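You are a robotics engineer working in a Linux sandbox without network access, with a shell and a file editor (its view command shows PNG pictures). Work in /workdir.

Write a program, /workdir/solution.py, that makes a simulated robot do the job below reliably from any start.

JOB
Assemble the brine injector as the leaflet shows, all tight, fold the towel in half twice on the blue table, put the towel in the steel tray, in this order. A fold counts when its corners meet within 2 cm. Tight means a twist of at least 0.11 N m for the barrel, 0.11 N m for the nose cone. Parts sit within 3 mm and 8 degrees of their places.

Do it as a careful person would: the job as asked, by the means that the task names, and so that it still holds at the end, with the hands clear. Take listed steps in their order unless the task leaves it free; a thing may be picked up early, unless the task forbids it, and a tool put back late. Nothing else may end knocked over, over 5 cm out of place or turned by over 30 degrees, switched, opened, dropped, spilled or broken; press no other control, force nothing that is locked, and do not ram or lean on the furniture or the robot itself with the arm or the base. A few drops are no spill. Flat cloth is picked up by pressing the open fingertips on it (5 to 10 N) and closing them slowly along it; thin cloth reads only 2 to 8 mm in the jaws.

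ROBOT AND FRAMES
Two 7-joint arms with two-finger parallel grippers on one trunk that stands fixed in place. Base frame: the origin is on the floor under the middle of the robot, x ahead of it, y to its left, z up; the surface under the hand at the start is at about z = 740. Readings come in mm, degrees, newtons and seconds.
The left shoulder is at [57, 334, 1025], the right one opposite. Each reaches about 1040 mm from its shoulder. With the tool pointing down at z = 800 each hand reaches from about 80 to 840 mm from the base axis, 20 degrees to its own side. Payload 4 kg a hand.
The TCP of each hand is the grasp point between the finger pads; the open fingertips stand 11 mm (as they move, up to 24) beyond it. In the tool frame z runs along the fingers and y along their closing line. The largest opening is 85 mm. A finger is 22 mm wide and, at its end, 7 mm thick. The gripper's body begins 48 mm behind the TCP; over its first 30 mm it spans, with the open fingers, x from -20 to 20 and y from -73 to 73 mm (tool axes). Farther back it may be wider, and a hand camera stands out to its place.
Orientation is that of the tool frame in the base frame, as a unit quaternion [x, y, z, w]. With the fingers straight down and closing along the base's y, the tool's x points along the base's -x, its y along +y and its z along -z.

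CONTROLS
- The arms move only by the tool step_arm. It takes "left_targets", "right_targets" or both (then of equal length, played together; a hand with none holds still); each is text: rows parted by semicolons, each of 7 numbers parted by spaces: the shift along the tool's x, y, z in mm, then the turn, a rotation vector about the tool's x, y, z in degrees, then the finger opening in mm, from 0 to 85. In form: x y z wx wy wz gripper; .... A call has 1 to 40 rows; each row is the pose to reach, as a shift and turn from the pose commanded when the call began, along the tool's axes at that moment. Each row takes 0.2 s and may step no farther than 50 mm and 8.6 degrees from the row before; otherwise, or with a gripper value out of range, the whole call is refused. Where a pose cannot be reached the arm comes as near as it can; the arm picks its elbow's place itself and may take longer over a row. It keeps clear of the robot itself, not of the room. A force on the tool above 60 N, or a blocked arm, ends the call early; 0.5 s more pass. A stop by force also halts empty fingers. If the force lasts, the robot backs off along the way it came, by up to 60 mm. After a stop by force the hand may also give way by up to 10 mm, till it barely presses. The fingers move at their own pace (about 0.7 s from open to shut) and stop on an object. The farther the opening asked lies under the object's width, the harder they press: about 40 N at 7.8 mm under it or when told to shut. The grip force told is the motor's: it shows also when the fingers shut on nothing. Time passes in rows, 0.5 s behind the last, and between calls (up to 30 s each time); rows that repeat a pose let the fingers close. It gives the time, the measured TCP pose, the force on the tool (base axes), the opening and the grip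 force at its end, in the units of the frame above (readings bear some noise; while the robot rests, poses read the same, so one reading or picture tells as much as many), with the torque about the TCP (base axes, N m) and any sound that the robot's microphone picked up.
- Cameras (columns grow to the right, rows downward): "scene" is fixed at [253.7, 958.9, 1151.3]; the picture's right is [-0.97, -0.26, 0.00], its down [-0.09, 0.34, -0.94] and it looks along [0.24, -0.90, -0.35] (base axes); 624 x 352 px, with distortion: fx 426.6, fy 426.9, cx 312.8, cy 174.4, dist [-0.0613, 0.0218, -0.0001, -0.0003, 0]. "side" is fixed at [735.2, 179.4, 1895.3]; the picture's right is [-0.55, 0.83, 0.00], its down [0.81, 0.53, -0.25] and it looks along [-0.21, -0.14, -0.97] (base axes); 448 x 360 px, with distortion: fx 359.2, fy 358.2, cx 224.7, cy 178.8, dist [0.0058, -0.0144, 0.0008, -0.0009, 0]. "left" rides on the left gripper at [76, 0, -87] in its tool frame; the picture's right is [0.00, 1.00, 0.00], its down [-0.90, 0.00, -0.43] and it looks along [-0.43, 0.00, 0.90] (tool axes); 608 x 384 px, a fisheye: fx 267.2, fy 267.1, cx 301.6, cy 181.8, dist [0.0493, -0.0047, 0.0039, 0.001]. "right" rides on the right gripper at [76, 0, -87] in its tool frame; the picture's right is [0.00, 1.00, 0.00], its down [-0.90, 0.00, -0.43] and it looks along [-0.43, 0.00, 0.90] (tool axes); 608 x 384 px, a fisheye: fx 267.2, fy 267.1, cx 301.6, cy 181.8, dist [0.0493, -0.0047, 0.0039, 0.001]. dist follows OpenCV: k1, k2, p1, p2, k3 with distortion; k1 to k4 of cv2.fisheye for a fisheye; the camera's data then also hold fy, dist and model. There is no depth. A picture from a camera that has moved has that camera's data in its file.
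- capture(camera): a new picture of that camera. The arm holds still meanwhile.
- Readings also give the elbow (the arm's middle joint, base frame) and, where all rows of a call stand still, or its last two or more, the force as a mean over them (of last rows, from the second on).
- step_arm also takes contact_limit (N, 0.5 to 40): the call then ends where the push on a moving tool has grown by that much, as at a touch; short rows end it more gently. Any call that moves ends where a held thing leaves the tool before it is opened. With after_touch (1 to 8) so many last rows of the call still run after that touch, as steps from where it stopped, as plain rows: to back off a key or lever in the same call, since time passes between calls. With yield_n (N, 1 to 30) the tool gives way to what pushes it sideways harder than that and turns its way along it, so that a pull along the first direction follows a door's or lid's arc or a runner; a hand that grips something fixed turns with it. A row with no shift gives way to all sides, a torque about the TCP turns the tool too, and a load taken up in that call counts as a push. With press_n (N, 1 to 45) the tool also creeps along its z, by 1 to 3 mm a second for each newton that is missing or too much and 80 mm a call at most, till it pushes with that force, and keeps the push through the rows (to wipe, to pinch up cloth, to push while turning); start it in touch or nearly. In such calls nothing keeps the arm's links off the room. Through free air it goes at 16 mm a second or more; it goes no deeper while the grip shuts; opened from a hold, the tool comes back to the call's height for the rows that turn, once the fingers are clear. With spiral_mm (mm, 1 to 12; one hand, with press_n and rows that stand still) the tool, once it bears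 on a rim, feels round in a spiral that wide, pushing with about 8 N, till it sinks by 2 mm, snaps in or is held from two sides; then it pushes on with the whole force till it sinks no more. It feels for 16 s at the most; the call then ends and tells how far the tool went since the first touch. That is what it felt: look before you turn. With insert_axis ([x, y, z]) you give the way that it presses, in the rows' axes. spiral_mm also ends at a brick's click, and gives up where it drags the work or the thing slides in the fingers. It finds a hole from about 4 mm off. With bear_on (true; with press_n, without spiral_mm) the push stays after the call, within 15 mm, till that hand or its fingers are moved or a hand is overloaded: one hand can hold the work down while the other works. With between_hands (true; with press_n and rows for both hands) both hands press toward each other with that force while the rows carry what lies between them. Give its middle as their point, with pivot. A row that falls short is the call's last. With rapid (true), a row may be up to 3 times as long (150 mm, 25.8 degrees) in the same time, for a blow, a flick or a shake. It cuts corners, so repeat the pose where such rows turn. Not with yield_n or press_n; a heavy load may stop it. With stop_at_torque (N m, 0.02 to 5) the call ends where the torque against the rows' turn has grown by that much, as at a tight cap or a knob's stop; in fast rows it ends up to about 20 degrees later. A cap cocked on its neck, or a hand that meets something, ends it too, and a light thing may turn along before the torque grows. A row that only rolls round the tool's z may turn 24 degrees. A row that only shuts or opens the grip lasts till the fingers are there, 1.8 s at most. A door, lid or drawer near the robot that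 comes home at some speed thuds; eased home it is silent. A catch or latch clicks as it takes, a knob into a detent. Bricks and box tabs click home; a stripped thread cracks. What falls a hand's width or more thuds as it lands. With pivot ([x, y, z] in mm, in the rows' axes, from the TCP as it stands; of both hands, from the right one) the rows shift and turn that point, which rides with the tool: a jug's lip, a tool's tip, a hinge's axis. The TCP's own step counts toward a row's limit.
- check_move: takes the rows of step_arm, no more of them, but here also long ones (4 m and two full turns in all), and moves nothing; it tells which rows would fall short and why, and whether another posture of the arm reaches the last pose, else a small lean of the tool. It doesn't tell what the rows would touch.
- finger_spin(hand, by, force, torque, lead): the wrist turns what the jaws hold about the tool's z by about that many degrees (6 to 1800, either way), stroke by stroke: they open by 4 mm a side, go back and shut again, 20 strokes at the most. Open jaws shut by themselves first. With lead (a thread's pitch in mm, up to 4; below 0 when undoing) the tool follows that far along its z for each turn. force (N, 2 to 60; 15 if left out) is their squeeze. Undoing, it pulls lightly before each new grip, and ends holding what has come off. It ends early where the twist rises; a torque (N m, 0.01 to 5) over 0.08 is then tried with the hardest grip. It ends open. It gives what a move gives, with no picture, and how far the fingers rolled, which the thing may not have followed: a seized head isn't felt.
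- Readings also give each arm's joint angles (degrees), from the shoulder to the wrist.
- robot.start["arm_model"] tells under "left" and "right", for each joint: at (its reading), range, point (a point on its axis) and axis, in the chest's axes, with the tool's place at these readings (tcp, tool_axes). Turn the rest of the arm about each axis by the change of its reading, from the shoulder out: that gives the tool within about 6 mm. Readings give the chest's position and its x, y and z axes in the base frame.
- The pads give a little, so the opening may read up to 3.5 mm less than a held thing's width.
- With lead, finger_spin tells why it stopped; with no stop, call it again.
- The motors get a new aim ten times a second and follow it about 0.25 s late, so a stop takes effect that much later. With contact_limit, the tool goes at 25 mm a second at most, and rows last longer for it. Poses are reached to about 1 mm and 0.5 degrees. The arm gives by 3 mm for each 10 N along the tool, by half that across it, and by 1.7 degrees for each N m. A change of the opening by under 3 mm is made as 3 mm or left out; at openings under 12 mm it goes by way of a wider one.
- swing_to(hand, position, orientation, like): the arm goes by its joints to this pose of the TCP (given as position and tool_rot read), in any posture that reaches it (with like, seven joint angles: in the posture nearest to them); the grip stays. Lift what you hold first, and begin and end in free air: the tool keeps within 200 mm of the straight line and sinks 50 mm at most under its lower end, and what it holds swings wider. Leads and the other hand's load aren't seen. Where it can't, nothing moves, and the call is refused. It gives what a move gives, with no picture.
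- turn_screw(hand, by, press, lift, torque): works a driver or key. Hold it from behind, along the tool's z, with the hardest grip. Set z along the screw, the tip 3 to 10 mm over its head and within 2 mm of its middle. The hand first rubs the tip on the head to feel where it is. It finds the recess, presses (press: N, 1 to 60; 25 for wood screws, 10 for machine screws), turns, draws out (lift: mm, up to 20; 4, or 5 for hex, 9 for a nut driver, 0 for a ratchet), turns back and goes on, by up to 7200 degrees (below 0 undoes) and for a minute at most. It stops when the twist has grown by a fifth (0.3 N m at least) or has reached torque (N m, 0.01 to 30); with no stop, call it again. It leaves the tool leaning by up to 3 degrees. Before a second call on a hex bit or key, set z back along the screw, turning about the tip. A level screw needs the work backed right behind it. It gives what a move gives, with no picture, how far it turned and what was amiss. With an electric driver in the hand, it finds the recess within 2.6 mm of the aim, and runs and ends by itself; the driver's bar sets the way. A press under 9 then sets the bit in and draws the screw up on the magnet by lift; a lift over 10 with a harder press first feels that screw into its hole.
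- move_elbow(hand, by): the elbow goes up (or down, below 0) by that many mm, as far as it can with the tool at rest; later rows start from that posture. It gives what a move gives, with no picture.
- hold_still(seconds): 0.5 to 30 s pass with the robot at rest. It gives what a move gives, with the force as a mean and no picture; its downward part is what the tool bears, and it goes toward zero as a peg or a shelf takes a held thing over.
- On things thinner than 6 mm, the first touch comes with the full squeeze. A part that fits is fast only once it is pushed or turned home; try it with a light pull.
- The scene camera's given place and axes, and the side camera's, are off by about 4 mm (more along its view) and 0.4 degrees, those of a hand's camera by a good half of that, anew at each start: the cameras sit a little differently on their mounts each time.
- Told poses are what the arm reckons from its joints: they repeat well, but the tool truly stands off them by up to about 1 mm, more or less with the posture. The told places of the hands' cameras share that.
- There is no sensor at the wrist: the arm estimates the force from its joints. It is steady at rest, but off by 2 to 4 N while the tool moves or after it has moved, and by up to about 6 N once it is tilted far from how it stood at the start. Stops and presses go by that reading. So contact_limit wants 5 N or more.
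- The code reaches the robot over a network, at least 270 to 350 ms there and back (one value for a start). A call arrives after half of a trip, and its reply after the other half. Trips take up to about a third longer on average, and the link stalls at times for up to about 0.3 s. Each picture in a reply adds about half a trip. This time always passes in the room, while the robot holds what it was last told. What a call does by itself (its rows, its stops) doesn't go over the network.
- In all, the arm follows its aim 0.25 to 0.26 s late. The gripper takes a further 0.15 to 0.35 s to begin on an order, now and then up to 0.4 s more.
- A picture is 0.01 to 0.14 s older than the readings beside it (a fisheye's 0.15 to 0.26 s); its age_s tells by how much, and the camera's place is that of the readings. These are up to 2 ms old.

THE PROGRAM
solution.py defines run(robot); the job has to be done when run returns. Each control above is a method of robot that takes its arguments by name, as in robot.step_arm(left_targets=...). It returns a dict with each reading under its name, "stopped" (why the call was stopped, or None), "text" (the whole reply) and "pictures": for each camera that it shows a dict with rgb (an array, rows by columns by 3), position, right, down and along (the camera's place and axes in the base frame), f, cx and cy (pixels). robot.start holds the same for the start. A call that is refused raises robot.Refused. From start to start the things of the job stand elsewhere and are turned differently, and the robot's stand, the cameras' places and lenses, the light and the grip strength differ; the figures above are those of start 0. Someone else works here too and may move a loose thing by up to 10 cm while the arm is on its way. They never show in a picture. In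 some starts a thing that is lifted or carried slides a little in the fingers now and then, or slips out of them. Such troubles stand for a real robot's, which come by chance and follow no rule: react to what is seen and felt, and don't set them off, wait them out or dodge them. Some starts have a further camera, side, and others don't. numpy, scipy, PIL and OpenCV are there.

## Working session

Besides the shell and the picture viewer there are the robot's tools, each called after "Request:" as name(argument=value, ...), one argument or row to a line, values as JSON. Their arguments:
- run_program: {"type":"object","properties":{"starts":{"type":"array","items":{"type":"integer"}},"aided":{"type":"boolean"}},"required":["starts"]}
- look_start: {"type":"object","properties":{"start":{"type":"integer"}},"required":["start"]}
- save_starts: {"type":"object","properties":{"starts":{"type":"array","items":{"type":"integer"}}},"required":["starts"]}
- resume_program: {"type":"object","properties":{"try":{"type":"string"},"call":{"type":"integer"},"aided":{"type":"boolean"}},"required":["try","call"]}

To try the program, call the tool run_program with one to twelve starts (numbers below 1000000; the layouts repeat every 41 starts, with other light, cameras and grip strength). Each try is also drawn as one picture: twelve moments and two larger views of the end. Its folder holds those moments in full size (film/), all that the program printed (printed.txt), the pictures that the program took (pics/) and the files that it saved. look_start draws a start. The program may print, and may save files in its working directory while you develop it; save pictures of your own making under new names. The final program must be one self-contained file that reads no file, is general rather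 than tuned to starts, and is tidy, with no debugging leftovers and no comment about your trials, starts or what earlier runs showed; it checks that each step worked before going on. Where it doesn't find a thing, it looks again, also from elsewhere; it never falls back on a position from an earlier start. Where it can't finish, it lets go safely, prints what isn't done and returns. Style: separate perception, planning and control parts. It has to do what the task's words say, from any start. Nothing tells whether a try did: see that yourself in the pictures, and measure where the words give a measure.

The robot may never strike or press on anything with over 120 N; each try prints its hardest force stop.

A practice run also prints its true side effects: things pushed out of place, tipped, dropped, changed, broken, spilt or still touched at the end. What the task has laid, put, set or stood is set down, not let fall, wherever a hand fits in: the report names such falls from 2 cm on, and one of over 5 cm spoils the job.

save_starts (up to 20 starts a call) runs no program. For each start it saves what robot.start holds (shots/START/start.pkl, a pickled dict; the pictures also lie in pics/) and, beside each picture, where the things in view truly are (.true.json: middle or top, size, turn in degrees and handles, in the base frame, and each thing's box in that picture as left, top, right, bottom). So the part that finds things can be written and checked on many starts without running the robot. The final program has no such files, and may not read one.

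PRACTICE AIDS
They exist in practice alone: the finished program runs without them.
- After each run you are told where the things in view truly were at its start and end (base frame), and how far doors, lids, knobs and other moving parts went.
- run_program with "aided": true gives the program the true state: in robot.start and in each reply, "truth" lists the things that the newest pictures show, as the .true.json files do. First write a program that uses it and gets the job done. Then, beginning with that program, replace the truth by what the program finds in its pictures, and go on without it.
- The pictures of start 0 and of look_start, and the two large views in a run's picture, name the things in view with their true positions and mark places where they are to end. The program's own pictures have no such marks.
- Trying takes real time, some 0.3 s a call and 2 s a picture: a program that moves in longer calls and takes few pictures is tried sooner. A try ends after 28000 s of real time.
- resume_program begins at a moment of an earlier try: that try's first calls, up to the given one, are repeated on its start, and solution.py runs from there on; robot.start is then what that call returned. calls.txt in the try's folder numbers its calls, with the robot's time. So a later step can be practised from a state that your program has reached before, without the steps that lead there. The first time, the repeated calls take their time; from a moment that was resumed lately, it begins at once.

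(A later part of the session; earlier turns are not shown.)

```bash
cd /workdir; ls; ls exp tools tmp | head -150; wc -l src/*; cat tools/build.sh
```

```text
__pycache__
bak
exp
pics
runs
shots
solution.py
src
start0
tmp
tools
exp:
base0.py
dbg.py
e1.py
e2.py
e3.py
e4.py
e5.py
e6.py
e7.py
e8.py
e9.py
which.py

tmp:
a.png
al.py
al2.py
b.png
b1.py
ba.py
ba2.py
cal.pkl
cal.py
cal2.py
cal3.py
col.py
ends.py
fake
fk.py
fk2.py
fk3.py
furn5.pkl
furn5_0.pkl
furn5_10.pkl
furn5_12.pkl
furn5_14.pkl
furn5_16.pkl
furn5_19.pkl
furn5_2.pkl
furn5_3.pkl
furn5_4.pkl
furn5_5.pkl
furn5_7.pkl
furn5_9.pkl
leaf0.png
leaf1.png
leaf2.png
m.png
m2.png
mounts5.pkl
o1
o2
q1.py
q10.py
q11.py
q12.py
q2.py
q3.py
q4.py
q5.py
q6.py
q7.py
q8.py
q9.py
room.py
src_ctx6
src_ctx7
t1.py
t10.py
t11.py
t12.py
t13.py
t14.py
t15.py
t16.py
t17.py
t18.py
t19.py
t2.py
t20.py
t20_0.pkl
t20_10.pkl
t20_12.pkl
t20_14.pkl
t20_16.pkl
t20_19.pkl
t20_2.pkl
t20_3.pkl
t20_4.pkl
t20_5.pkl
t20_7.pkl
t20_9.pkl
t20s.py
t21.py
t22.py
t2b.py
t3.py
t4.py
t5.py
t6.py
t7.py
t8.py
t9.py
things5_0.pkl
things5_10.pkl
things5_12.pkl
things5_14.pkl
things5_16.pkl
things5_19.pkl
things5_2.pkl
things5_3.pkl
things5_4.pkl
things5_5.pkl
things5_7.pkl
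things5_9.pkl
tv.py
tv2.py
tv3.py

tools:
build.sh
common.py
fake.py
ls.sh
lv.sh
mont.py
moves.py
par.sh
times.py
truth.py
   101 src/a_geom.py
    85 src/b_kin.py
   100 src/c_shapes.py
   108 src/c_things.py
   157 src/d_view.py
   183 src/e_fit.py
   125 src/f_furniture.py
   248 src/g_parts.py
   164 src/g_towel.py
   285 src/h_plan.py
   309 src/h_plan2.py
   230 src/h_plan3.py
   212 src/i_control.py
   160 src/j_scout.py
   302 src/k_assembly.py
   104 src/l_towel.py
    19 src/m_job.py
  2892 total
#!/bin/sh
cd /workdir
if [ -n "$1" ]; then cat src/*.py exp/dbg.py "$@" > solution.py; else cat src/*.py > solution.py; fi
python -m py_compile solution.py && wc -l solution.py
```

```bash
cd /workdir; cat exp/dbg.py exp/e8.py exp/which.py exp/e9.py
```

```text
# ---- practice only ----
import pickle, time, traceback
np.set_printoptions(precision=1, suppress=True, linewidth=170)
LOG = open('log.txt', 'w')
TRUTH = {}
COUNT = [0]
TAG = ['']
PART = {p.name: p for p in PARTS}
def log(*a): print(*a, file=LOG, flush=True)
def take_truth(r):
    for t in r.get('truth') or []:
        TRUTH[{'steel tray': 'tray'}.get(t['name'], t['name'])] = t
class Spy:
    def __init__(self, robot):
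        self.robot, self.start, self.Refused = robot, robot.start, robot.Refused
        self.last = robot.start; self.n = 0; self.rig = None
        take_truth(robot.start)
        pickle.dump(robot.start, open('start.pkl', 'wb'))
    def __getattr__(self, name):
        def call(**kw):
            t0 = self.last.get('t', 0)
            try:
                r = getattr(self.robot, name)(**kw)
            except self.robot.Refused as e:
                log('REFUSED', name, {k: v for k, v in kw.items() if 'targets' not in k}, e); raise
            self.n += 1
            take_truth(r)
            if name == 'capture' and kw['camera'] == 'scene': pass
            elif name == 'capture':
                COUNT[0] += 1
                state = {k: v for k, v in self.last.items() if k not in ('pictures', 'text', 'truth', 'arm_model')}
                extra = {}
                if self.rig:
                    extra = dict(things={k: (b.pose.p, b.pose.R) for k, b in self.rig.things.items()},
                                 mounts={a.name: (a.mount.p, a.mount.R) for a in self.rig.arms},
                                 loads={a.name: a.load and (a.load.pose.p, a.load.pose.R) for a in self.rig.arms},
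                                 table=dict(self.rig.table_colours))
                f = 'v%03d_%s_%s.pkl' % (COUNT[0], kw['camera'], TAG[0].replace(' ', '-'))
                pickle.dump({'pic': r['pictures'][kw['camera']], 'state': state, 'truth': r.get('truth'), **extra}, open(f, 'wb'))
                log('  #%d %s' % (self.n, f))
            elif name == 'check_move':
                if 'every row is in reach' not in r['text']: log('  #%d check' % self.n, r['text'][:300])
            elif 'left_position' in r:
                dq = max(np.abs(np.array(r[h + '_joint angles']) - self.last[h + '_joint angles']).max() for h in ('left', 'right'))
                self.last = r
                hands = [h for h in ('left', 'right') if kw.get('hand') == h or h + '_targets' in kw] or ['left']
                text = [l for l in r['text'].split('\n') if l and not l.startswith(('t:', 'left_', 'right_', 'chest', 'truth')) and 'joints allow a turn' not in l]
                opts = {k: v for k, v in kw.items() if 'targets' not in k and k not in ('hand', 'position', 'orientation', 'like')}
                log('  #%d %s t=%.1f' % (self.n, name, r['t']), *['%s %s F%s w%.1f' % (h[0], np.array(r[h + '_position']), np.array(r[h + '_ft_force']), r[h + '_gripper_width']) for h in hands],
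                    opts or '', 'rows %d' % (1 + [v for k, v in kw.items() if 'targets' in k][0].count(';')) if name == 'step_arm' else '', 'q%d' % dq, ' '.join(text)[:400], ('dq %.0f' % np.abs(np.array(r[kw['hand'] + '_joint angles']) - kw['like']).max()) if 'like' in kw else '')
            return r
        return call
def true_body(name):
    t = TRUTH[name]; shape = PART[name].shape
    yaw = t['yaw'] + (90 if name in ('plunger', 'winged cap') else 0)
    R = turn(Z, yaw) @ turn(Y, t['tilt'])
    p = resting(PART[name], t['centre'], R, max(740, t['foot_top_z'][0])); q = Pose(np.array(t['centre']) - R @ shape.middle, R)
    return PART[name].at(p if abs(p.p[2] - q.p[2]) < 1.1 else q)
def tb(n):
    t = TRUTH[n]; return 'truth %s t%d y%d z%s' % (t['centre'], t['tilt'], t['yaw'], t['foot_top_z'])
def tw():
    t = TRUTH['towel']; c = np.array(t['own_corners'])
    return 'own %s open %s top %s' % ((c - [0, 0, 740]).astype(int).tolist(), t['lies_open'], t['top_z'] - 740), 'gaps', sorted(int(norm(a - b)) for a, b in itertools.combinations(c, 2)), {k: v for k, v in t.items() if k not in ('name', 'centre', 'corners', 'own_corners', 'lies_open', 'top_z', 'box')} or ''
def safe(f, *a):
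    try: return f(*a)
    except Exception as e: return '-'
def wrap_method(owner, name, before=None, after=None):
    old = owner[name] if isinstance(owner, dict) else getattr(owner, name)
    def new(*a, **k):
        try: before and before(*a, **k)
        except Exception: log('SPYERR', traceback.format_exc())
        t0 = time.process_time()
        r = old(*a, **k); CPU[0] = time.process_time() - t0
        try: after and after(r, *a, **k)
        except Exception: log('SPYERR', traceback.format_exc())
        return r
    if isinstance(owner, dict): owner[name] = new
    else: setattr(owner, name, new)
CPU = [0]
def tag(t): TAG[0] = t
def spy_all(rig):
    G = globals(); now = lambda: 't=%.0f' % rig.reply['t']
    real_print = print
    G['print'] = lambda *a, **k: real_print(*a, **k) if k else (real_print(*a), log('PRINT', *a))
    wrap_method(Scout, 'survey', lambda s: tag('survey'), lambda r, s: [log('SURVEY', now(), n, b.middle, b.axis, safe(tb, n)) for n, b in s.things.items() if n in PART or n == 'stand'])
    wrap_method(G, 'search', None, lambda r, p, *a: log('SEARCH', p.name, r[0] and r[0].middle, '%.2f' % r[1], 'cpu %.1f' % CPU[0], safe(tb, p.name)))
    wrap_method(G, 'find_furniture', None, lambda r, v: log('FURN', [(n, b.pose.p[:2].round().tolist(), round(float(s), 2)) for n, (b, s) in r.items()]))
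    wrap_method(G, 'find_tray', None, lambda r, v: log('TRAY', r[0].pose.p, '%.0f %.2f' % (bearing(r[0].pose.R[:, 0]), r[1]), TRUTH.get('tray', {}).get('top')))
    wrap_method(Scout, 'hunt', lambda s, p, spot: (tag(p.name + ' hunt'), log('HUNT', p.name, spot, safe(tb, p.name))))
    wrap_method(Assembly, 'persist', lambda s, p, aim: (tag(p.name + ' look'), log('=====', p.name, aim, now())))
    wrap_method(G, 'plan_step', None, lambda r, *a: log('STEP', 'cpu %.1f' % CPU[0], r and ' '.join(map(str, (r.arm.name, r.part.name, r.kind, r.pick.hold.slant, 'hold', r.pick.hold.tool.p, 'costs', np.array([r.pick.hold.cost, r.pick.cost, r.place.cost]), 'open', r.pick.opening, r.place.opening, 'pick z', r.pick.tool.R[:, 2], 'place z', r.place.tool.R[:, 2])))))
    scores = []
    wrap_method(G, 'recognise', None, lambda r, *a: scores.append(r[1]))
    wrap_method(G, 'match', None, lambda r, e, b, reaches: len(reaches) == 1 and log('SEEN', e[0].part.name, b.middle, b.axis, 'scores %.2f %.2f' % (scores[-1], r), safe(tb, e[0].part.name)))
    wrap_method(Assembly, 'take', lambda s, step: tag(step.part.name + ' take'), lambda r, s, step: log('TAKEN', 'width %.1f' % step.arm.width))
    wrap_method(Assembly, 'line_up', lambda s, p, place: tag(p.name + ' align'), lambda r, s, p, place: log('MOUTH', r and r.p))
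    wrap_method(StandViews, 'held', None, lambda r, s, p, pose, tool: log('HELD', p.name, r[0].middle, r[0].axis, 'sup %.2f' % r[1], 'change', (tool.inverse() @ r[0].middle) - (tool.inverse() @ (pose @ p.shape.middle)), rotvec(tool.R.T @ r[0].pose.R @ pose.R.T @ tool.R), 'off', s.mouth(p) - r[0].pose.p, 'known', [round(k.support, 2) for k in s.known], 'cpu %.1f' % CPU[0], safe(tb, p.name)))
    wrap_method(Assembly, 'bring', None, lambda r, s, *a: log('   bottom', (s.hand.pose @ s.hand.load.pose).p - TABLE_Z * Z, 'TOUCH' * bool(r)))
    wrap_method(Assembly, 'insert', lambda s, p, m: tag(p.name + ' insert'), lambda r, s, p, m: log('INSERT', r, (s.hand.pose @ s.hand.load.pose).p - TABLE_Z * Z))
    wrap_method(Assembly, 'press_home', None, lambda r, s, p, c: log('PRESSED', 'clicks', rig.clicks - c, (s.hand.pose @ s.hand.load.pose).p - TABLE_Z * Z))
    wrap_method(Assembly, 'spin', None, lambda r, s, *a: log('SPIN', r, {k: v for k, v in rig.reply.items() if not k.startswith(('left', 'right', 'chest', 'truth', 'text', 'pic'))}))
    wrap_method(Assembly, 'check', lambda s, p, seat: tag(p.name + ' done'))
    wrap_method(StandViews, 'seated', None, lambda r, s, p, pose: log('SEATED', p.name, r[0].pose.p - TABLE_Z * Z, 'rise %.1f' % (r[0].pose.p[2] - pose.p[2]), 'sup %.2f' % r[1], safe(tb, p.name)))
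    def looked(o, s):
        r = o.rectangle(); own = np.array(TRUTH['towel']['own_corners']) if 'towel' in TRUTH else np.zeros((1, 3))
        log('LOOK', now(), 'folds', s.folds, 'area %.2f' % (o.area / 9e4), 'rect %.0f %.0f %.2f' % r[1:], 'corners', [(round(c.score, 2), int(np.linalg.norm(own - c.point, axis=1).min())) for c in o.corners], 'hems', [int(h.length) for h in o.hems() if h.length > 80], 'mids', len(o.hem_middles()), *safe(tw))
    wrap_method(TowelWork, 'inspect', lambda s: tag('inspect%d' % s.folds), looked)
    def planned(r, *a):
        option, courses = r; tag('pre')
        if courses: log('PLAN', '%.1fs' % CPU[0], 'optcost %.1f' % option.cost, 'span %.0f' % norm(option.stages[2][0].point - option.stages[2][-1].point), 'drop %.0f' % (option.stages[4][0].point[2] - 755), 'way %.0f' % bearing(option.stages[-1][0].outward), [(c.arm.name, round(float(c.cost), 1), c.poses[1].p.round().tolist(), round(angle_between(c.poses[1].R[:, 2], -Z))) for c in courses])
    wrap_method(G, 'plan_handling', None, planned)
    def drawn(r, s, courses, stages, step):
        log('DRAW', stages.start, r, [c.arm.width for c in courses])
        if HANG and stages.start == 3 and (s.folds or courses[0].poses[5].p[2] < 950):
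            tag('hang%d' % s.folds); rig.robot.capture(camera='scene'); log('HANG', *safe(tw))
    wrap_method(TowelWork, 'draw', None, drawn)
    wrap_method(Outline, 'likeness_near', None, lambda r, *a: log('LIKE', r))
HANG = False
def begin(robot):
    robot = Spy(robot); rig = robot.rig = Rig(robot); spy_all(rig)
    return rig, Scout(rig)
def guarded(rig, *jobs):
    for job in jobs:
        try: job()
        except Exception: log('FAIL', traceback.format_exc()); print('FAIL', traceback.format_exc().splitlines()[-1]); rig.let_go()
    log('END t=%.0f cpu %.0f' % (rig.reply['t'], time.process_time()))
def towel_only(rig, scout):
    far = scout.overview()
    rig.things['injector'] = Body(Shape(Lathe((22, 70), (22, 240)), Box((-8, -40, 70), (8, 40, 85)), Lathe((8, 12), (8, 52), at=(-52, 0))), rig.things['stand'].pose)
    rig.things['towel'] = find_towel(far[2:], rig.things) or scout.hunt_towel()
    TowelWork(rig, scout).run()
def assembly_only(rig, scout):
    scout.survey(); Assembly(rig, scout).run()
def run(robot):
    rig, scout = begin(robot)
    guarded(rig, lambda: assembly_only(rig, scout), lambda: TowelWork(rig, scout).run())
TOWELS = {0: [558, -160], 1: [441, -77], 2: [525, -96], 3: [508, -124], 4: [514, -7], 5: [469, -171], 6: [629, -112], 7: [587, 17], 8: [558, -32], 9: [654, -173], 10: [586, -155], 11: [508, -136], 12: [354, -110], 13: [429, -192], 14: [529, -79], 15: [514, -150], 16: [489, -43], 17: [616, -53], 18: [565, -27], 19: [556, 18], 20: [570, -230], 21: [587, 26], 22: [564, -115], 23: [586, -26], 24: [429, -35], 25: [523, -40], 26: [619, -87], 27: [555, -135], 28: [601, -41], 29: [627, -79], 30: [490, -103], 31: [479, -34], 32: [568, -129], 33: [473, -88], 34: [471, -139], 35: [548, -78], 36: [526, -14], 37: [518, 9], 38: [522, -133], 39: [470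, -129], 40: [559, -154]}
def which_start(): return min(TOWELS, key=lambda k: norm(np.array(TOWELS[k]) - TRUTH["towel"]["centre"][:2])) if "towel" in TRUTH else -1
class TimeUp(BaseException): pass
def cap_time(rig, limit):
    old = Rig.call
    def call(self, control, **k):
        if self.reply['t'] > limit: raise TimeUp()
        return old(self, control, **k)
    Rig.call = call
def run(robot):
    global HANG, LAST_LEAN
    rig, scout = begin(robot); s = which_start(); log('START', s)
    towel = {2: 'A', 5: 'B', 7: 'C', 12: 'A', 16: 'B', 19: 'C'}.get(s)
    try:
        if towel:
            HANG = True; cap_time(rig, 330)
            pinch, LAST_LEAN = {'A': ((40, 9), 25), 'B': ((40, 7), 0), 'C': ((50, 10), 25)}[towel]
            TowelWork.PINCHES.update({1: pinch, 2: pinch})
            guarded(rig, lambda: towel_only(rig, scout))
        else:
            cap_time(rig, 800)
            if s in (1, 3):
                old, seen = Assembly.line_up, set()
                def line_up(self, part, place):
                    m = old(self, part, place)
                    if m and part not in seen:
                        seen.add(part); log('OFFSET'); return m.shifted(2.0 * heading(40 + 100 * len(seen)))
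                    return m
                Assembly.line_up = line_up
            guarded(rig, lambda: assembly_only(rig, scout))
    except TimeUp:
        log('TIMEUP'); print('time up')
```

```bash
cd /workdir; cat src/k_assembly.py
```

```text
# ---------------------------------------------------------------------------
# Control: the injector
# ---------------------------------------------------------------------------

class Assembly:
    """Builds the injector part by part. The left hand works; the right one lends its camera."""

    HOVER = 9.0  # over its mouth, where a held part is looked at
    TORQUE, LEAD = 0.2, 1.5

    def __init__(self, rig, scout):
        self.rig, self.scout, self.things = rig, scout, rig.things
        self.hand, self.helper = rig.arms
        self.loose = list(PARTS)

    def run(self):
        for part in PARTS:
            if level_under(self.things[part.name].middle, self.things) > TABLE_Z + 11:
                self.persist(part, "aside")
        for part in PARTS:
            self.persist(part, "seat")
            self.loose.remove(part)

    def persist(self, part, aim):
        """Move things till this part has been put on its seat, or aside."""
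        for _ in range(14):
            try:
                step = self.approach(part, aim == "seat")
                self.carry_out(step)
                if (step.part, step.kind) == (part, aim):
                    return
            except Trouble as trouble:
                if any(arm.load for arm in self.rig.arms):
                    raise
                print(f"At the {part.name}: {trouble}")
        raise Failure(f"the {part.name} could not be fitted")

    def reach(self, arm, stop, opening, ahead):
        """Go to a (pose, joints); the helper gives way where it has to, its camera still turned to the stand."""
        poses, costs = self.rig.aside(self.rig.other(arm), stop[0].p)
        if arm is self.hand:
            places = lattice((-60, -120), (-300, -380, -460), (210, 280), (-75, -90, -105, -120))
            poses = [Pose(self.things["stand"].pose.p + place[:3], down(place[3], -65)) for place in places] + poses
            costs = np.append(np.abs(places - places[1]).sum(1) / 150, costs + 5)
        self.rig.lead(arm, [stop], opening, (poses, costs), ahead, stay=True)

    def next_step(self, part, final):
        for missing in self.loose:
            if missing.name not in self.things:
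                self.scout.hunt(missing, self.hand.pose.p)
        for arm in self.rig.arms:
            step = plan_step(self.rig.planner, arm, part, self.loose, final and arm is self.hand)
            if step:
                return step
        first = self.scout.close_look(self.hand, part, self.hand.pose)
        self.scout.confirm(part, [first, self.scout.close_look(self.hand, part, self.hand.pose)])
        raise Trouble(f"no hand can get at the {part.name}")

    def approach(self, part, final):
        """Plan the next step, and bring the hand in front of what it is to move, as just seen."""
        near_views = {}
        for _ in range(6):
            step = self.next_step(part, final)
            threaded = threaded_by(step.part, step.pick.part, self.things["stand"]) > 5
            if step.part not in near_views and not threaded:
                near_views[step.part] = self.scout.close_look(step.arm, step.part, step.pick.back)
            self.reach(step.arm, step.pick.stops[1], step.pick.opening, step.pick.stops)
            if threaded:
                return step
            if not self.scout.confirm(step.part, [near_views[step.part], self.rig.look(step.arm)]):
                del near_views[step.part]
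                continue
            planned, step.pick.part = step.pick.part, matched(step.part, step.pick.part, self.things[step.part.name].pose)
            middles = [pose @ step.part.shape.middle for pose in (planned, step.pick.part)]
            if norm(middles[1] - middles[0]) < 3.5 and planned.gap(step.pick.part)[1] < 7:
                return step
        raise Trouble(f"the {part.name} does not stay in its place")

    def carry_out(self, step):
        if step.kind == "push":
            return self.push_along(step)
        self.take(step)
        try:
            return self.fit(step.part, step.place) if step.kind == "seat" else self.set_down(step, step.place)
        except Trouble:
            if step.arm.load:
                rest = self.access_now(step.arm, step.pick.hold, rest_station(self.rig.planner, step.arm, step.part))
                self.set_down(step, rest or step.pick)
            raise

    def push_along(self, step):
        rig, arm, shift = self.rig, step.arm, step.place.part.p - step.pick.part.p
        if rig.creep(arm, step.pick.tool) and norm(arm.pose.p - step.pick.tool.p) > 3:
            rig.line(arm, step.pick.back, step=10)
            raise Trouble(f"the fingers did not get behind the {step.part.name}")
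        rig.feel(arm, arm.pose.shifted(shift + 4 * unit(shift)), 2.5, 12)
        self.things[step.part.name] = step.part.at(step.place.part)
        clear = arm.pose.shifted(-3 * unit(shift))
        rig.line(arm, clear, clear.shifted(step.place.lift * Z), step=10)

    def take(self, step):
        rig, arm, pick = self.rig, step.arm, step.pick
        if norm(arm.pose.p - pick.back.p) > 2:
            rig.line(arm, pick.back, rest=0)
        if not rig.creep(arm, pick.tool) or norm(arm.pose.p - pick.tool.p) < 3:
            rig.set_opening(arm, 0)
            if -4 < arm.width - pick.hold.width < 3:
                del self.things[step.part.name]
                arm.load = step.part.at(pick.hold.tool.inverse())
                rig.line(arm, arm.pose.shifted(pick.lift * Z), step=8, rest=0)
                return
        self.release(arm, pick)
        raise Trouble(f"the hand got no hold of the {step.part.name}")

    def release(self, arm, access):
        arm.load = None
        self.rig.set_opening(arm, access.opening, 4)
        self.rig.line(arm, arm.pose @ Pose(-access.hold.backoff * Z), step=10)

    def set_down(self, step, place):
        self.reach(step.arm, place.stops[2], 0, place.stops)
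        self.rig.creep(step.arm, place.tool.shifted(-5 * Z), 12)
        self.things[step.part.name] = step.part.at(place.part)
        self.release(step.arm, place)

    @staticmethod
    def access_now(arm, hold, station):
        """The access to a station with the hold that the hand truly has, or None."""
        accesses, _ = plan_transfer([dataclasses.replace(hold, tool=arm.load.pose.inverse())], [station])
        return accesses and accesses[0]

    def watch_places(self, part, place, variety):
        """Poses from which the helper sees a part enter, as square to the working hand's view as can be."""
        held = place.part.shifted((part.depth + self.HOVER) * Z)
        tool = held @ place.hold.tool
        places = lattice((235, 275, 320), range(-165, -14, 15), (-85, -72, -60, -45))
        poses = [viewpoint(held.p, distance, down(*angles), 15) for distance, *angles in places]
        points = held.p + np.concatenate([5 * Lathe.CIRCLE[::12] + level * Z for level in (-18, -9, 0, 5)])
        screens = [Body(hand_shape(place.hold.width), tool), self.things["stand"], self.things["leaflet"]]
        own = unit((tool @ CAMERA.p - held.p) * [1, 1, 0])
        costs = [8 * unseen(points, pose, screens) + 5 * (unit((pose.p - held.p) * [1, 1, 0]) @ own) ** 2 for pose in poses]
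        return poses, costs + places @ vec(1 / 50, 0, 1 / 30) + variety * self.rig.chance.random(len(poses))

    def stand_views(self, part, pose):
        return StandViews([self.rig.look(arm) for arm in self.rig.arms], self.things, part, pose)

    def fit(self, part, place):
        """Put the held part on its seat and make it fast."""
        rig, hand, clicks = self.rig, self.hand, self.rig.clicks
        for attempt in range(4):
            rig.lead(hand, place.stops[2:], 0, self.watch_places(part, place, attempt), place.stops)
            seat = seat_pose(part, self.things["stand"])
            with contextlib.suppress(Slip):
                mouth = self.line_up(part, place)
                if mouth is None:
                    place = self.access_now(hand, place.hold, seat_station(rig.planner, hand, part))
                    if place is None:
                        raise Trouble(f"the {part.name} has slid too far in the fingers")
                    continue
                seat = mouth.shifted((part.seat - part.entry) * Z)
                if not self.insert(part, mouth):
                    continue
                if part.joint == "push":
                    self.press(clicks)
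            break
        else:
            raise Trouble(f"the {part.name} does not go on")
        slipped = hand.load is None
        self.release(hand, place)
        if part.joint == "loose" or (slipped and rig.clicks == clicks):
            self.check(part, seat)
        if part.joint == "screw":
            self.screw(part, seat)
        if part.joint == "push" and rig.clicks == clicks:
            self.press_down(part, seat, clicks)
        if part.joint != "loose":
            body, support = self.stand_views(part, seat).seated(seat)
            self.things[part.name] = part.at(body.pose if support > 0.3 else seat)

    def bring(self, pose, step, limit=6.0):
        """Move the held part to a pose; tells whether something was touched on the way."""
        return self.rig.feel(self.hand, pose @ self.hand.load.pose.inverse(), step, limit)

    def held_pose(self):
        return self.hand.pose @ self.hand.load.pose

    def line_up(self, part, place):
        """Bring the held part close over what takes it. Returns the pose in which it enters, or None if it has slid."""
        hand, mouth = self.hand, place.part.shifted(part.depth * Z)
        for _ in range(3):
            if self.bring(mouth.shifted(self.HOVER * Z), 5, 8):
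                self.rig.line(hand, hand.pose.shifted(self.HOVER * Z))
            seen = self.stand_views(part, self.held_pose())
            held, support = seen.held(self.held_pose(), hand.pose)
            if support < 0.27:
                raise Trouble(f"the {part.name} is not to be seen in the fingers")
            hand.load, mouth = part.at(hand.pose.inverse() @ held.pose), Pose(seen.mouth(), mouth.R)
            if max(place.hold.tool.gap(hand.load.pose.inverse())) > 5:
                return None
            if norm((mouth.p - held.pose.p)[:2]) < 2.5 and mouth.gap(held.pose)[1] < 2.5:
                break
        return mouth

    def insert(self, part, mouth):
        """Lower the held part through its mouth on to its seat; tells whether it got there. If not, it is lifted out."""
        home = mouth.p[2] - part.depth + (9 if part.slide else 4.5)
        legs = [(5.5, 1.5), (2.5, 1.5), (-5, 1), (17 - part.depth, 4), (-part.depth - 10 * (not part.slide), 1.2)]
        while legs and mouth:
            goal, step = mouth.shifted(legs[0][0] * Z), legs[0][1]
            if goal.p[2] > self.held_pose().p[2] - 1 or not self.bring(goal, step, 5.5 + step / 2):
                del legs[0]
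            elif self.held_pose().p[2] < home:
                break
            else:
                rim, mouth = mouth, self.feel_for_way(part, mouth)
        if self.held_pose().p[2] < home:
            return True
        self.rig.line(self.hand, self.hand.pose.shifted(((mouth or rim).p[2] + self.HOVER - self.held_pose().p[2]) * Z), step=5)
        return False

    def feel_for_way(self, part, mouth):
        """Get the held part past where it has caught. Returns the mouth as it was felt, or None."""
        rig, hand, caught = self.rig, self.hand, self.held_pose().p[2]
        if not part.probes:
            rig.play({hand: [(hand.aim, 0)] * 2}, press_n=8, spiral_mm=3.5, insert_axis=(-hand.pose.R[2]).tolist())
            return Pose(vec(*self.held_pose().p[:2], mouth.p[2]), mouth.R) if self.held_pose().p[2] < caught - 2 else None
        for probe in part.probes:
            tried = mouth.shifted(self.things["stand"].pose.R @ vec(*probe, 0))
            tool = tried.shifted((caught - mouth.p[2]) * Z) @ hand.load.pose.inverse()
            rig.line(hand, hand.aim.shifted(2.5 * Z), tool.shifted(2.5 * Z), step=3, rest=0)
            rig.feel(hand, tool.shifted(-7 * Z), 1.2)
            if self.held_pose().p[2] < caught - 3.5:
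                return tried
        return None

    def press(self, clicks):
        """Press down ever harder till a click is heard, or the hand sinks without one."""
        start = self.hand.pose.p[2]
        for stroke in (10, 4, 4, 4, 3):
            if self.rig.clicks > clicks or self.hand.pose.p[2] < start - 6:
                return
            self.rig.line(self.hand, self.hand.aim.shifted(-stroke * Z), step=1.2, rest=0, contact_limit=30)

    def press_down(self, part, seat, clicks):
        """Press a part home with the fingertips on it."""
        self.things[part.name] = part.at(seat)
        access = plan_press(self.rig.planner, self.hand, part, seat)
        if access:
            self.reach(self.hand, access.stops[2], access.hold.width, access.stops)
            self.rig.creep(self.hand, access.tool.shifted(-8 * Z), 18)
            self.press(clicks)
            self.rig.line(self.hand, access.over, step=8)
            self.rig.line(self.hand, access.over)
        if self.rig.clicks == clicks:
            self.check(part, seat)
            print(f"The {part.name} is on its seat, but it did not click")

    def screw(self, part, seat):
        """Take a part that sits on its thread from above, and turn it till it is tight."""
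        rig, hand = self.rig, self.hand
        self.things[part.name] = part.at(seat.shifted(2 * Z))
        access, turned = plan_spin(rig.planner, hand, part, self.things[part.name].pose), 0.0
        if access is None:
            raise Failure(f"the hand can't get over the {part.name}")
        rolls = [(access.tool @ Pose(np.zeros(3), turn(Z, roll)), access.joints[0]) for roll in range(0, 360, 45)]
        rig.lead(hand, access.stops[1:2], access.opening, self.watch_places(part, access, 0), rolls, stay=True)
        rig.creep(hand, access.tool)
        for _ in range(7):
            rolled, stopped = self.spin(max(900 - turned, 90), self.TORQUE)
            turned += rolled
            if stopped and turned < 300:
                self.spin(-turned - 120, 0.5)
                turned = 0.0
            elif rolled < 20 if stopped else turned > 860:
                break
        rig.line(hand, hand.pose.shifted(access.hold.backoff * Z).turned(from_rotvec(access.lean)), step=10)
        if not stopped or not turned:
            if part.either_way_up:
                part.ends_known, self.things[part.name] = True, part.at(upended(part, seat))
            raise Trouble(f"the thread of the {part.name} does not take")

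    def spin(self, angle, torque):
        """Turn what lies between the fingers. Returns by how much, and whether the twist rose to this torque."""
        stopped = self.rig.call("finger_spin", hand=self.hand.name, by=angle, force=20, torque=torque, lead=math.copysign(self.LEAD, angle))
        self.hand.opening, self.hand.aim = min(self.hand.width, 85), self.hand.pose
        return float(re.search(r"fingers rolled: -?([\d.]+)", self.rig.reply["text"])[1]), "twist" in str(stopped)

    def check(self, part, seat):
        """See that a part lies on its seat; in doubt, look again from nearer by."""
        self.things[part.name] = part.at(seat)
        for closer in (False, True):
            views = [self.scout.close_look(self.hand, part, self.hand.pose) if closer else self.rig.look(self.hand)]
            body, support = StandViews(views + [self.rig.look(self.helper)], self.things, part, seat).seated(seat)
            if support > 0.33 and body.pose.p[2] < seat.p[2] + (3 if part.joint == "loose" else 5):
                self.things[part.name] = part.at(body.pose)
                return
        self.things[part.name] = part.at(body.pose)
        if support <= 0.33:
            del self.things[part.name]
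        raise Trouble(f"the {part.name} is not on its seat")
```

```bash
cd /workdir; cat src/i_control.py src/l_towel.py src/m_job.py
```

```text
# ---------------------------------------------------------------------------
# Control: moves and pictures
# ---------------------------------------------------------------------------

class Trouble(Exception):
    """A step did not go as planned; it may be tried again."""


class Blocked(Trouble):
    """A move was not begun, for want of a way."""


class Slip(Trouble):
    """What a hand held has left it."""


class Failure(Exception):
    """The job can't go on."""


class Rig:
    """The robot, with its two arms and what is known of the things round it."""

    def __init__(self, robot):
        self.robot, self.reply = robot, robot.start
        self.left, self.right = self.arms = Arm(robot.start, "left"), Arm(robot.start, "right")
        self.things = {"table": TABLE}
        self.planner = Planner(self.arms, self.things)
        self.table_colours, self.clicks = {}, 0
        self.chance = np.random.default_rng(0)

    def call(self, control, goals=(), **arguments):
        """Use one of the robot's controls. Returns why it was stopped, or None."""
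        try:
            self.reply = getattr(self.robot, control)(**arguments)
        except self.robot.Refused as refusal:
            raise Blocked(f"{control} was refused: {refusal}") from None
        self.clicks += bool(re.search("heard:.*(click|snap)", self.reply["text"]))
        for arm in self.arms:
            arm.read(self.reply)
            aim = goals[arm].towards(arm.pose, 0.4) if arm in goals else arm.aim
            arm.aim = arm.pose if self.reply["stopped"] or max(aim.gap(arm.pose)) > 1.2 else aim
        for arm in self.arms:
            if arm.load and (arm.width < 2 or "left the tool" in str(self.reply["stopped"])):
                arm.load = None
                raise Slip(f"the {arm.name} hand lost what it held")
        return self.reply["stopped"]

    def view(self, arm, picture):
        view = View(picture, self.table_colours.get(arm.name))
        self.table_colours.setdefault(arm.name, view.table_colour)
        view.pose = view.pose @ arm.mount
        view.hiding = [Body(hand_shape(a.width), a.pose) for a in self.arms]
        return view

    def look(self, arm):
        return self.view(arm, self.robot.capture(camera=arm.name)["pictures"][arm.name])

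    @contextlib.contextmanager
    def avoiding(self, body):
        """Keep the arms out of a room whose contents are not known yet."""
        self.things["unknown"] = body
        try:
            yield
        finally:
            del self.things["unknown"]

    @staticmethod
    def rows(arm, track):
        steps = [(arm.aim.inverse() @ pose, opening) for pose, opening in track]
        return "; ".join(" ".join(f"{value:.2f}" for value in (*step.p, *rotvec(step.R), opening)) for step, opening in steps)

    def play(self, tracks, **options):
        """Run rows of (pose, opening), given for each arm that moves. Returns why they were stopped, or None."""
        for first in range(0, len(next(iter(tracks.values()))), 40):
            targets, goals = {}, {}
            for arm, track in tracks.items():
                targets[arm.name + "_targets"] = self.rows(arm, track[first:first + 40])
                goals[arm], arm.opening = track[first:first + 40][-1]
            stopped = self.call("step_arm", goals, **targets, **options)
            if stopped:
                return stopped
        return None

    def in_reach(self, tracks):
        targets = {arm.name + "_targets": self.rows(arm, track[::-math.ceil(len(track) / 40)][::-1]) for arm, track in tracks.items()}
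        try:
            text = self.robot.check_move(**targets)["text"]
        except self.robot.Refused:
            return False
        return "every row is in reach" in text and "fall short" not in text

    def glide(self, ways, openings):
        """Run each arm through its rows of (pose, joints), if they are in reach; tells whether it was done."""
        tracks = {arm: [(pose, openings.get(arm, arm.opening) if i > len(way) - 4 else arm.opening)
                        for i, (pose, _) in enumerate(way + way[-1:])] for arm, way in ways.items()}
        if not self.in_reach(tracks):
            return False
        stopped = self.play(tracks)
        if stopped:
            raise Trouble(f"an arm was stopped on its way: {stopped}")
        return all(max(arm.pose.gap(way[-1][0])) < 5 for arm, way in ways.items())

    def follow(self, paths, step=35.0, rest=1, **options):
        """Move each arm on straight lines through the poses of its path, all in the same time."""
        paths = {arm: [arm.aim, *path] for arm, path in paths.items()}
        counts = paces(paths.values(), step, 7.5)
        return self.play({arm: [(pose, arm.opening) for pose in through(path, counts) + path[-1:] * rest]
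                          for arm, path in paths.items()}, **options)

    def line(self, arm, *path, **options):
        return self.follow({arm: path}, **options)

    def feel(self, arm, goal, step=1.5, limit=6.0):
        """Move slowly towards the goal; tells whether something was touched on the way."""
        return bool(self.line(arm, goal, step=step, rest=0, contact_limit=limit)) or norm(goal.p - arm.pose.p) > 2.5

    def creep(self, arm, goal, slow=8.0):
        """The same over a longer way, only the last of it slowly."""
        return self.feel(arm, goal.shifted(slow * unit(arm.pose.p - goal.p)), 5, 8) or self.feel(arm, goal)

    def set_opening(self, arm, opening, pace=85.0):
        count = max(1, math.ceil(abs(opening - arm.width) / pace))
        self.play({arm: [(arm.aim, value) for value in np.linspace(min(arm.width, 85), opening, count + 1)[1:]]})

    def travel(self, arm, goal, opening):
        """Go through free air to a (pose, joints), round whatever is known to stand in the way; tells whether it was done."""
        for detour in (0, 0, 1, 2.5):
            stops, before = self.planner.route(arm, *goal, detour), arm.pose
            if stops is None:
                return False
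            rows = self.planner.rows_for(arm, stops)
            if rows and self.glide({arm: rows}, {arm: opening}):
                return True
            if arm.pose is before and self.swing(arm, stops):
                if abs(opening - arm.opening) > 2:
                    self.set_opening(arm, opening)
                return True
        return False

    def swing(self, arm, stops):
        """Go by the joints through these stops; tells whether the robot took them all."""
        for pose, joints in stops:
            try:
                if max(arm.pose.gap(pose)) > 0.3 and self.call(
                        "swing_to", {arm: pose}, hand=arm.name, position=pose.p.tolist(), like=joints.tolist(),
                        orientation=Rotation.from_matrix(pose.R).as_quat().tolist()):
                    raise Trouble(f"the {arm.name} arm was stopped on its way: {self.reply['stopped']}")
            except Blocked:
                return False
        return True

    def travel_both(self, goals, openings):
        """Take both arms to their (pose, joints), at once or in an order that leaves each a way; tells whether it was done."""
        rows = self.planner.rows_for_both(goals)
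        if rows and self.glide(rows, openings):
            return True

        def leeway(arm):
            return apart(arm.bulk(*zip(goals[arm]), 85), self.other(arm).claimed()[None])[0]

        for first, second in itertools.permutations(sorted(self.arms, key=leeway, reverse=True)):
            with first.imagined(*goals[first]):
                possible = self.planner.route(second, *goals[second])
            if possible and all(self.travel(arm, goals[arm], openings.get(arm, arm.opening)) for arm in (first, second)):
                return True
        return False

    def other(self, arm):
        return self.right if arm is self.left else self.left

    def choices(self, arm, poses, costs=0.0):
        """The cheapest few of these poses as (pose, joints), wherever the other arm is now."""
        return Planner([arm], self.things).choices(arm, poses, costs)

    def lead(self, arm, goals, opening, places, ahead=(), stay=False):
        """Take an arm to the first of these (pose, joints) that it gets to, and the other to one of its places.

        The places, poses with their costs, keep clear of the stops ahead too. With stay it moves only if it has to."""
        other = self.other(arm)
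        for goal in goals:
            with arm.imagined(*goal, ahead):
                free = stay and apart(arm.claimed()[None], other.claimed()[None])[0] > 25
            if free and self.travel(arm, goal, opening):
                return
            with arm.imagined(*goal, ahead):
                spots = self.planner.choices(other, *places, 25)
            if any(self.travel_both({arm: goal, other: spot}, {arm: opening}) for spot in spots):
                return
        raise Blocked(f"the {arm.name} arm has no way to where it is needed")

    def aside(self, arm, spot):
        """Places for an idle arm, out of the way to a spot and out of its picture."""
        side, yaw = arm.kinematics.outward, bearing(-arm.pose.R[:, 0] + arm.pose.R[:, 2])
        places = lattice((-90, -170, -260), (350, 420, 500), (1060, 1110), range(-90, 91, 30))
        x, y = np.clip(spot[0], 420, 560), side * np.clip(side * spot[1], -330, 200)
        poses = [Pose(vec(x + dx, y + side * dy, z), down(yaw + dyaw)) for dx, dy, z, dyaw in places]
        return poses, np.abs(places - places[3]).sum(1) / 150

    def let_go(self):
        """Lower whatever is still held till it bears on something, open the fingers and raise them."""
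        for arm in self.arms:
            with contextlib.suppress(Trouble):
                if arm.opening == 0 and arm.width > 0.9:
                    self.feel(arm, arm.pose.shifted((TABLE_Z + 25 - arm.pose.p[2]) * Z), 4)
                    arm.load = None
                    self.set_opening(arm, min(arm.width + 12, 85), 4)
                if arm.pose.p[2] < TABLE_Z + 280:
                    drawn_back = arm.pose @ Pose(-45 * Z)
                    self.line(arm, drawn_back, drawn_back.shifted(60 * Z), step=5, contact_limit=10)


# ---------------------------------------------------------------------------
# Control: the towel
# ---------------------------------------------------------------------------

class TowelWork:
    """Spreads, folds and stows the towel, all by one means: pinch it up, let it hang, and draw it out flat."""

    PINCHES = {0: (40, 7), 1: (40, 9), 2: (40, 9)}  # opening and press, by the number of folds made

    def __init__(self, rig, scout):
        self.rig, self.scout, self.floor = rig, scout, Floor(rig.things)
        self.spot, self.long = rig.things["towel"].pose.p, Y
        self.folds, self.spine, self.wary, self.setbacks = [], X, True, 0

    def run(self):
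        for attempt in range(24):
            try:
                if self.advance(min(max(attempt - 3 - len(self.folds), 0) + 3 * self.setbacks, 10)):
                    return
            except Trouble as trouble:
                print(f"At the towel: {trouble}")
                self.setbacks += 1
                self.rig.let_go()
        raise Failure("the towel could not be folded and stowed")

    def advance(self, variety):
        """Look at the towel and do what it needs next; tells whether nothing was left to do."""
        things = self.rig.things
        if len(self.folds) == 2:
            self.scout.find_again("tray", find_tray)
        outline = self.inspect()
        if self.folds and not outline.shows_fold(*self.folds[-1]):
            self.folds = []
        if len(self.folds) == 2 and outline.lies_in(things["tray"]):
            return True
        if len(self.folds) == 2:
            options = stowings(things["tray"], outline, self.spine)
        elif self.folds:
            options = second_folds(self.floor, outline, self.spine)
        else:
            options = [option for plan in (first_folds, stretchings, shakings_out) for option in plan(self.floor, outline)]
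        for option in options:
            option.cost += variety * self.rig.chance.random()
        done = self.handle(options, outline)
        if done and done.folded:
            self.folds.append(done.folded)
        return False

    def inspect(self):
        """The towel's outline, seen from above."""
        rig = self.rig
        for distance in (380 if self.folds else 460, 460, 500, 540):
            angles = lattice(range(0, 360, 15), (-10, 0, 10, -25))
            poses = [viewpoint(self.spot, distance, down(bearing(self.long) + 90 + yaw, pitch), 15) for yaw, pitch in angles]
            costs = np.abs(angles[:, 1] + 10) / 10 + np.abs(wrap(angles[:, 0], 90)) / 10 + np.abs(wrap(angles[:, 0], 180)) / 30
            rig.lead(rig.right, rig.choices(rig.right, poses, costs), 85, rig.aside(rig.left, self.spot))
            outline = Outline(rig.look(rig.right), rig.things, self.spot)
            rig.things["towel"] = outline.body(45) if outline.area else self.scout.hunt_towel()
            shift, self.spot = norm(rig.things["towel"].pose.p - self.spot), rig.things["towel"].pose.p
            if outline.area and (shift < 90 or outline.free.mean() > 0.95):
                return outline
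        raise Trouble("the towel is not to be seen in full")

    def handle(self, options, outline):
        """Carry out the best of these options; returns it if the cloth was held to the end."""
        rig, (opening, press) = self.rig, self.PINCHES[len(self.folds)]
        option, courses = plan_handling(rig.planner, options, opening)
        if courses is None:
            raise Trouble("the hands can't get at the towel")
        stages, arms = option.stages, [course.arm for course in courses]
        if len(courses) == 1:
            stops, idle = list(zip(courses[0].way, courses[0].joints)), rig.other(arms[0])
            nearest = max((pose.p for pose in courses[0].way), key=lambda point: idle.kinematics.outward * point[1])
            rig.lead(arms[0], stops[:1], opening, rig.aside(idle, nearest), stops[::3])
        elif not rig.travel_both({c.arm: (c.poses[0], c.joints[0]) for c in courses}, dict.fromkeys(arms, opening)):
            raise Trouble("the arms are in each other's way")
        if self.wary and (outline.likeness_near(stages[0][-1].point, rig.look(arms[-1])) or 1) < 0.45:
            self.wary = False
            return None
        self.wary = True
        self.pinch(courses, opening, press)
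        held = self.draw(courses, slice(2, 3), 12) and self.draw(courses, slice(3, 5), 25) and self.draw(courses, slice(5, -1), 18)
        if held:
            self.spine, drop = stages[-1][0].outward, stages[-2][0].point[2] - TABLE_Z
            self.spot = vec(*np.mean([nip.point for nip in stages[-1]], axis=0)[:2], TABLE_Z) - (drop / 2 - 15) * self.spine
            self.long = self.spine if drop > norm(stages[-1][0].point - stages[-1][-1].point) + 20 else np.cross(Z, self.spine)
        else:
            rig.follow({arm: [arm.pose.shifted((TABLE_Z + 45 - arm.pose.p[2]) * Z)] for arm in arms}, step=20, contact_limit=8)
        rig.play({arm: [(arm.aim, width) for width in (16, 32)] for arm in arms})
        rig.follow({arm: [arm.pose @ Pose(-55 * Z)] for arm in arms}, step=12)
        self.setbacks = 0 if held else self.setbacks + 1
        return option if held else None

    def pinch(self, courses, opening, press):
        self.rig.follow({c.arm: [c.poses[1].shifted(9 * Z)] for c in courses}, step=15, rest=0)
        widths = [opening] * 8 + [*np.linspace(opening, 0, 8)[1:], 0]
        self.rig.play({c.arm: [(c.poses[1].shifted(9 * Z), width) for width in widths] for c in courses}, press_n=press)

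    def draw(self, courses, stages, step):
        """Run through some stages; tells whether each hand still has the cloth."""
        stopped = self.rig.follow({course.arm: course.poses[stages] for course in courses}, step=step)
        return not stopped and min(course.arm.width for course in courses) > 0.9


# ---------------------------------------------------------------------------
# The job
# ---------------------------------------------------------------------------

def run(robot):
    rig = Rig(robot)
    scout = Scout(rig)
    undone = ["assemble the injector", "fold the towel twice and put it in the tray"]
    try:
        scout.survey()
        Assembly(rig, scout).run()
        undone.pop(0)
        TowelWork(rig, scout).run()
        print("The injector is assembled, and the folded towel lies in the tray.")
    except Exception as failure:
        print(f"Not done: {'; '.join(undone)} ({failure}).")
    rig.let_go()
```

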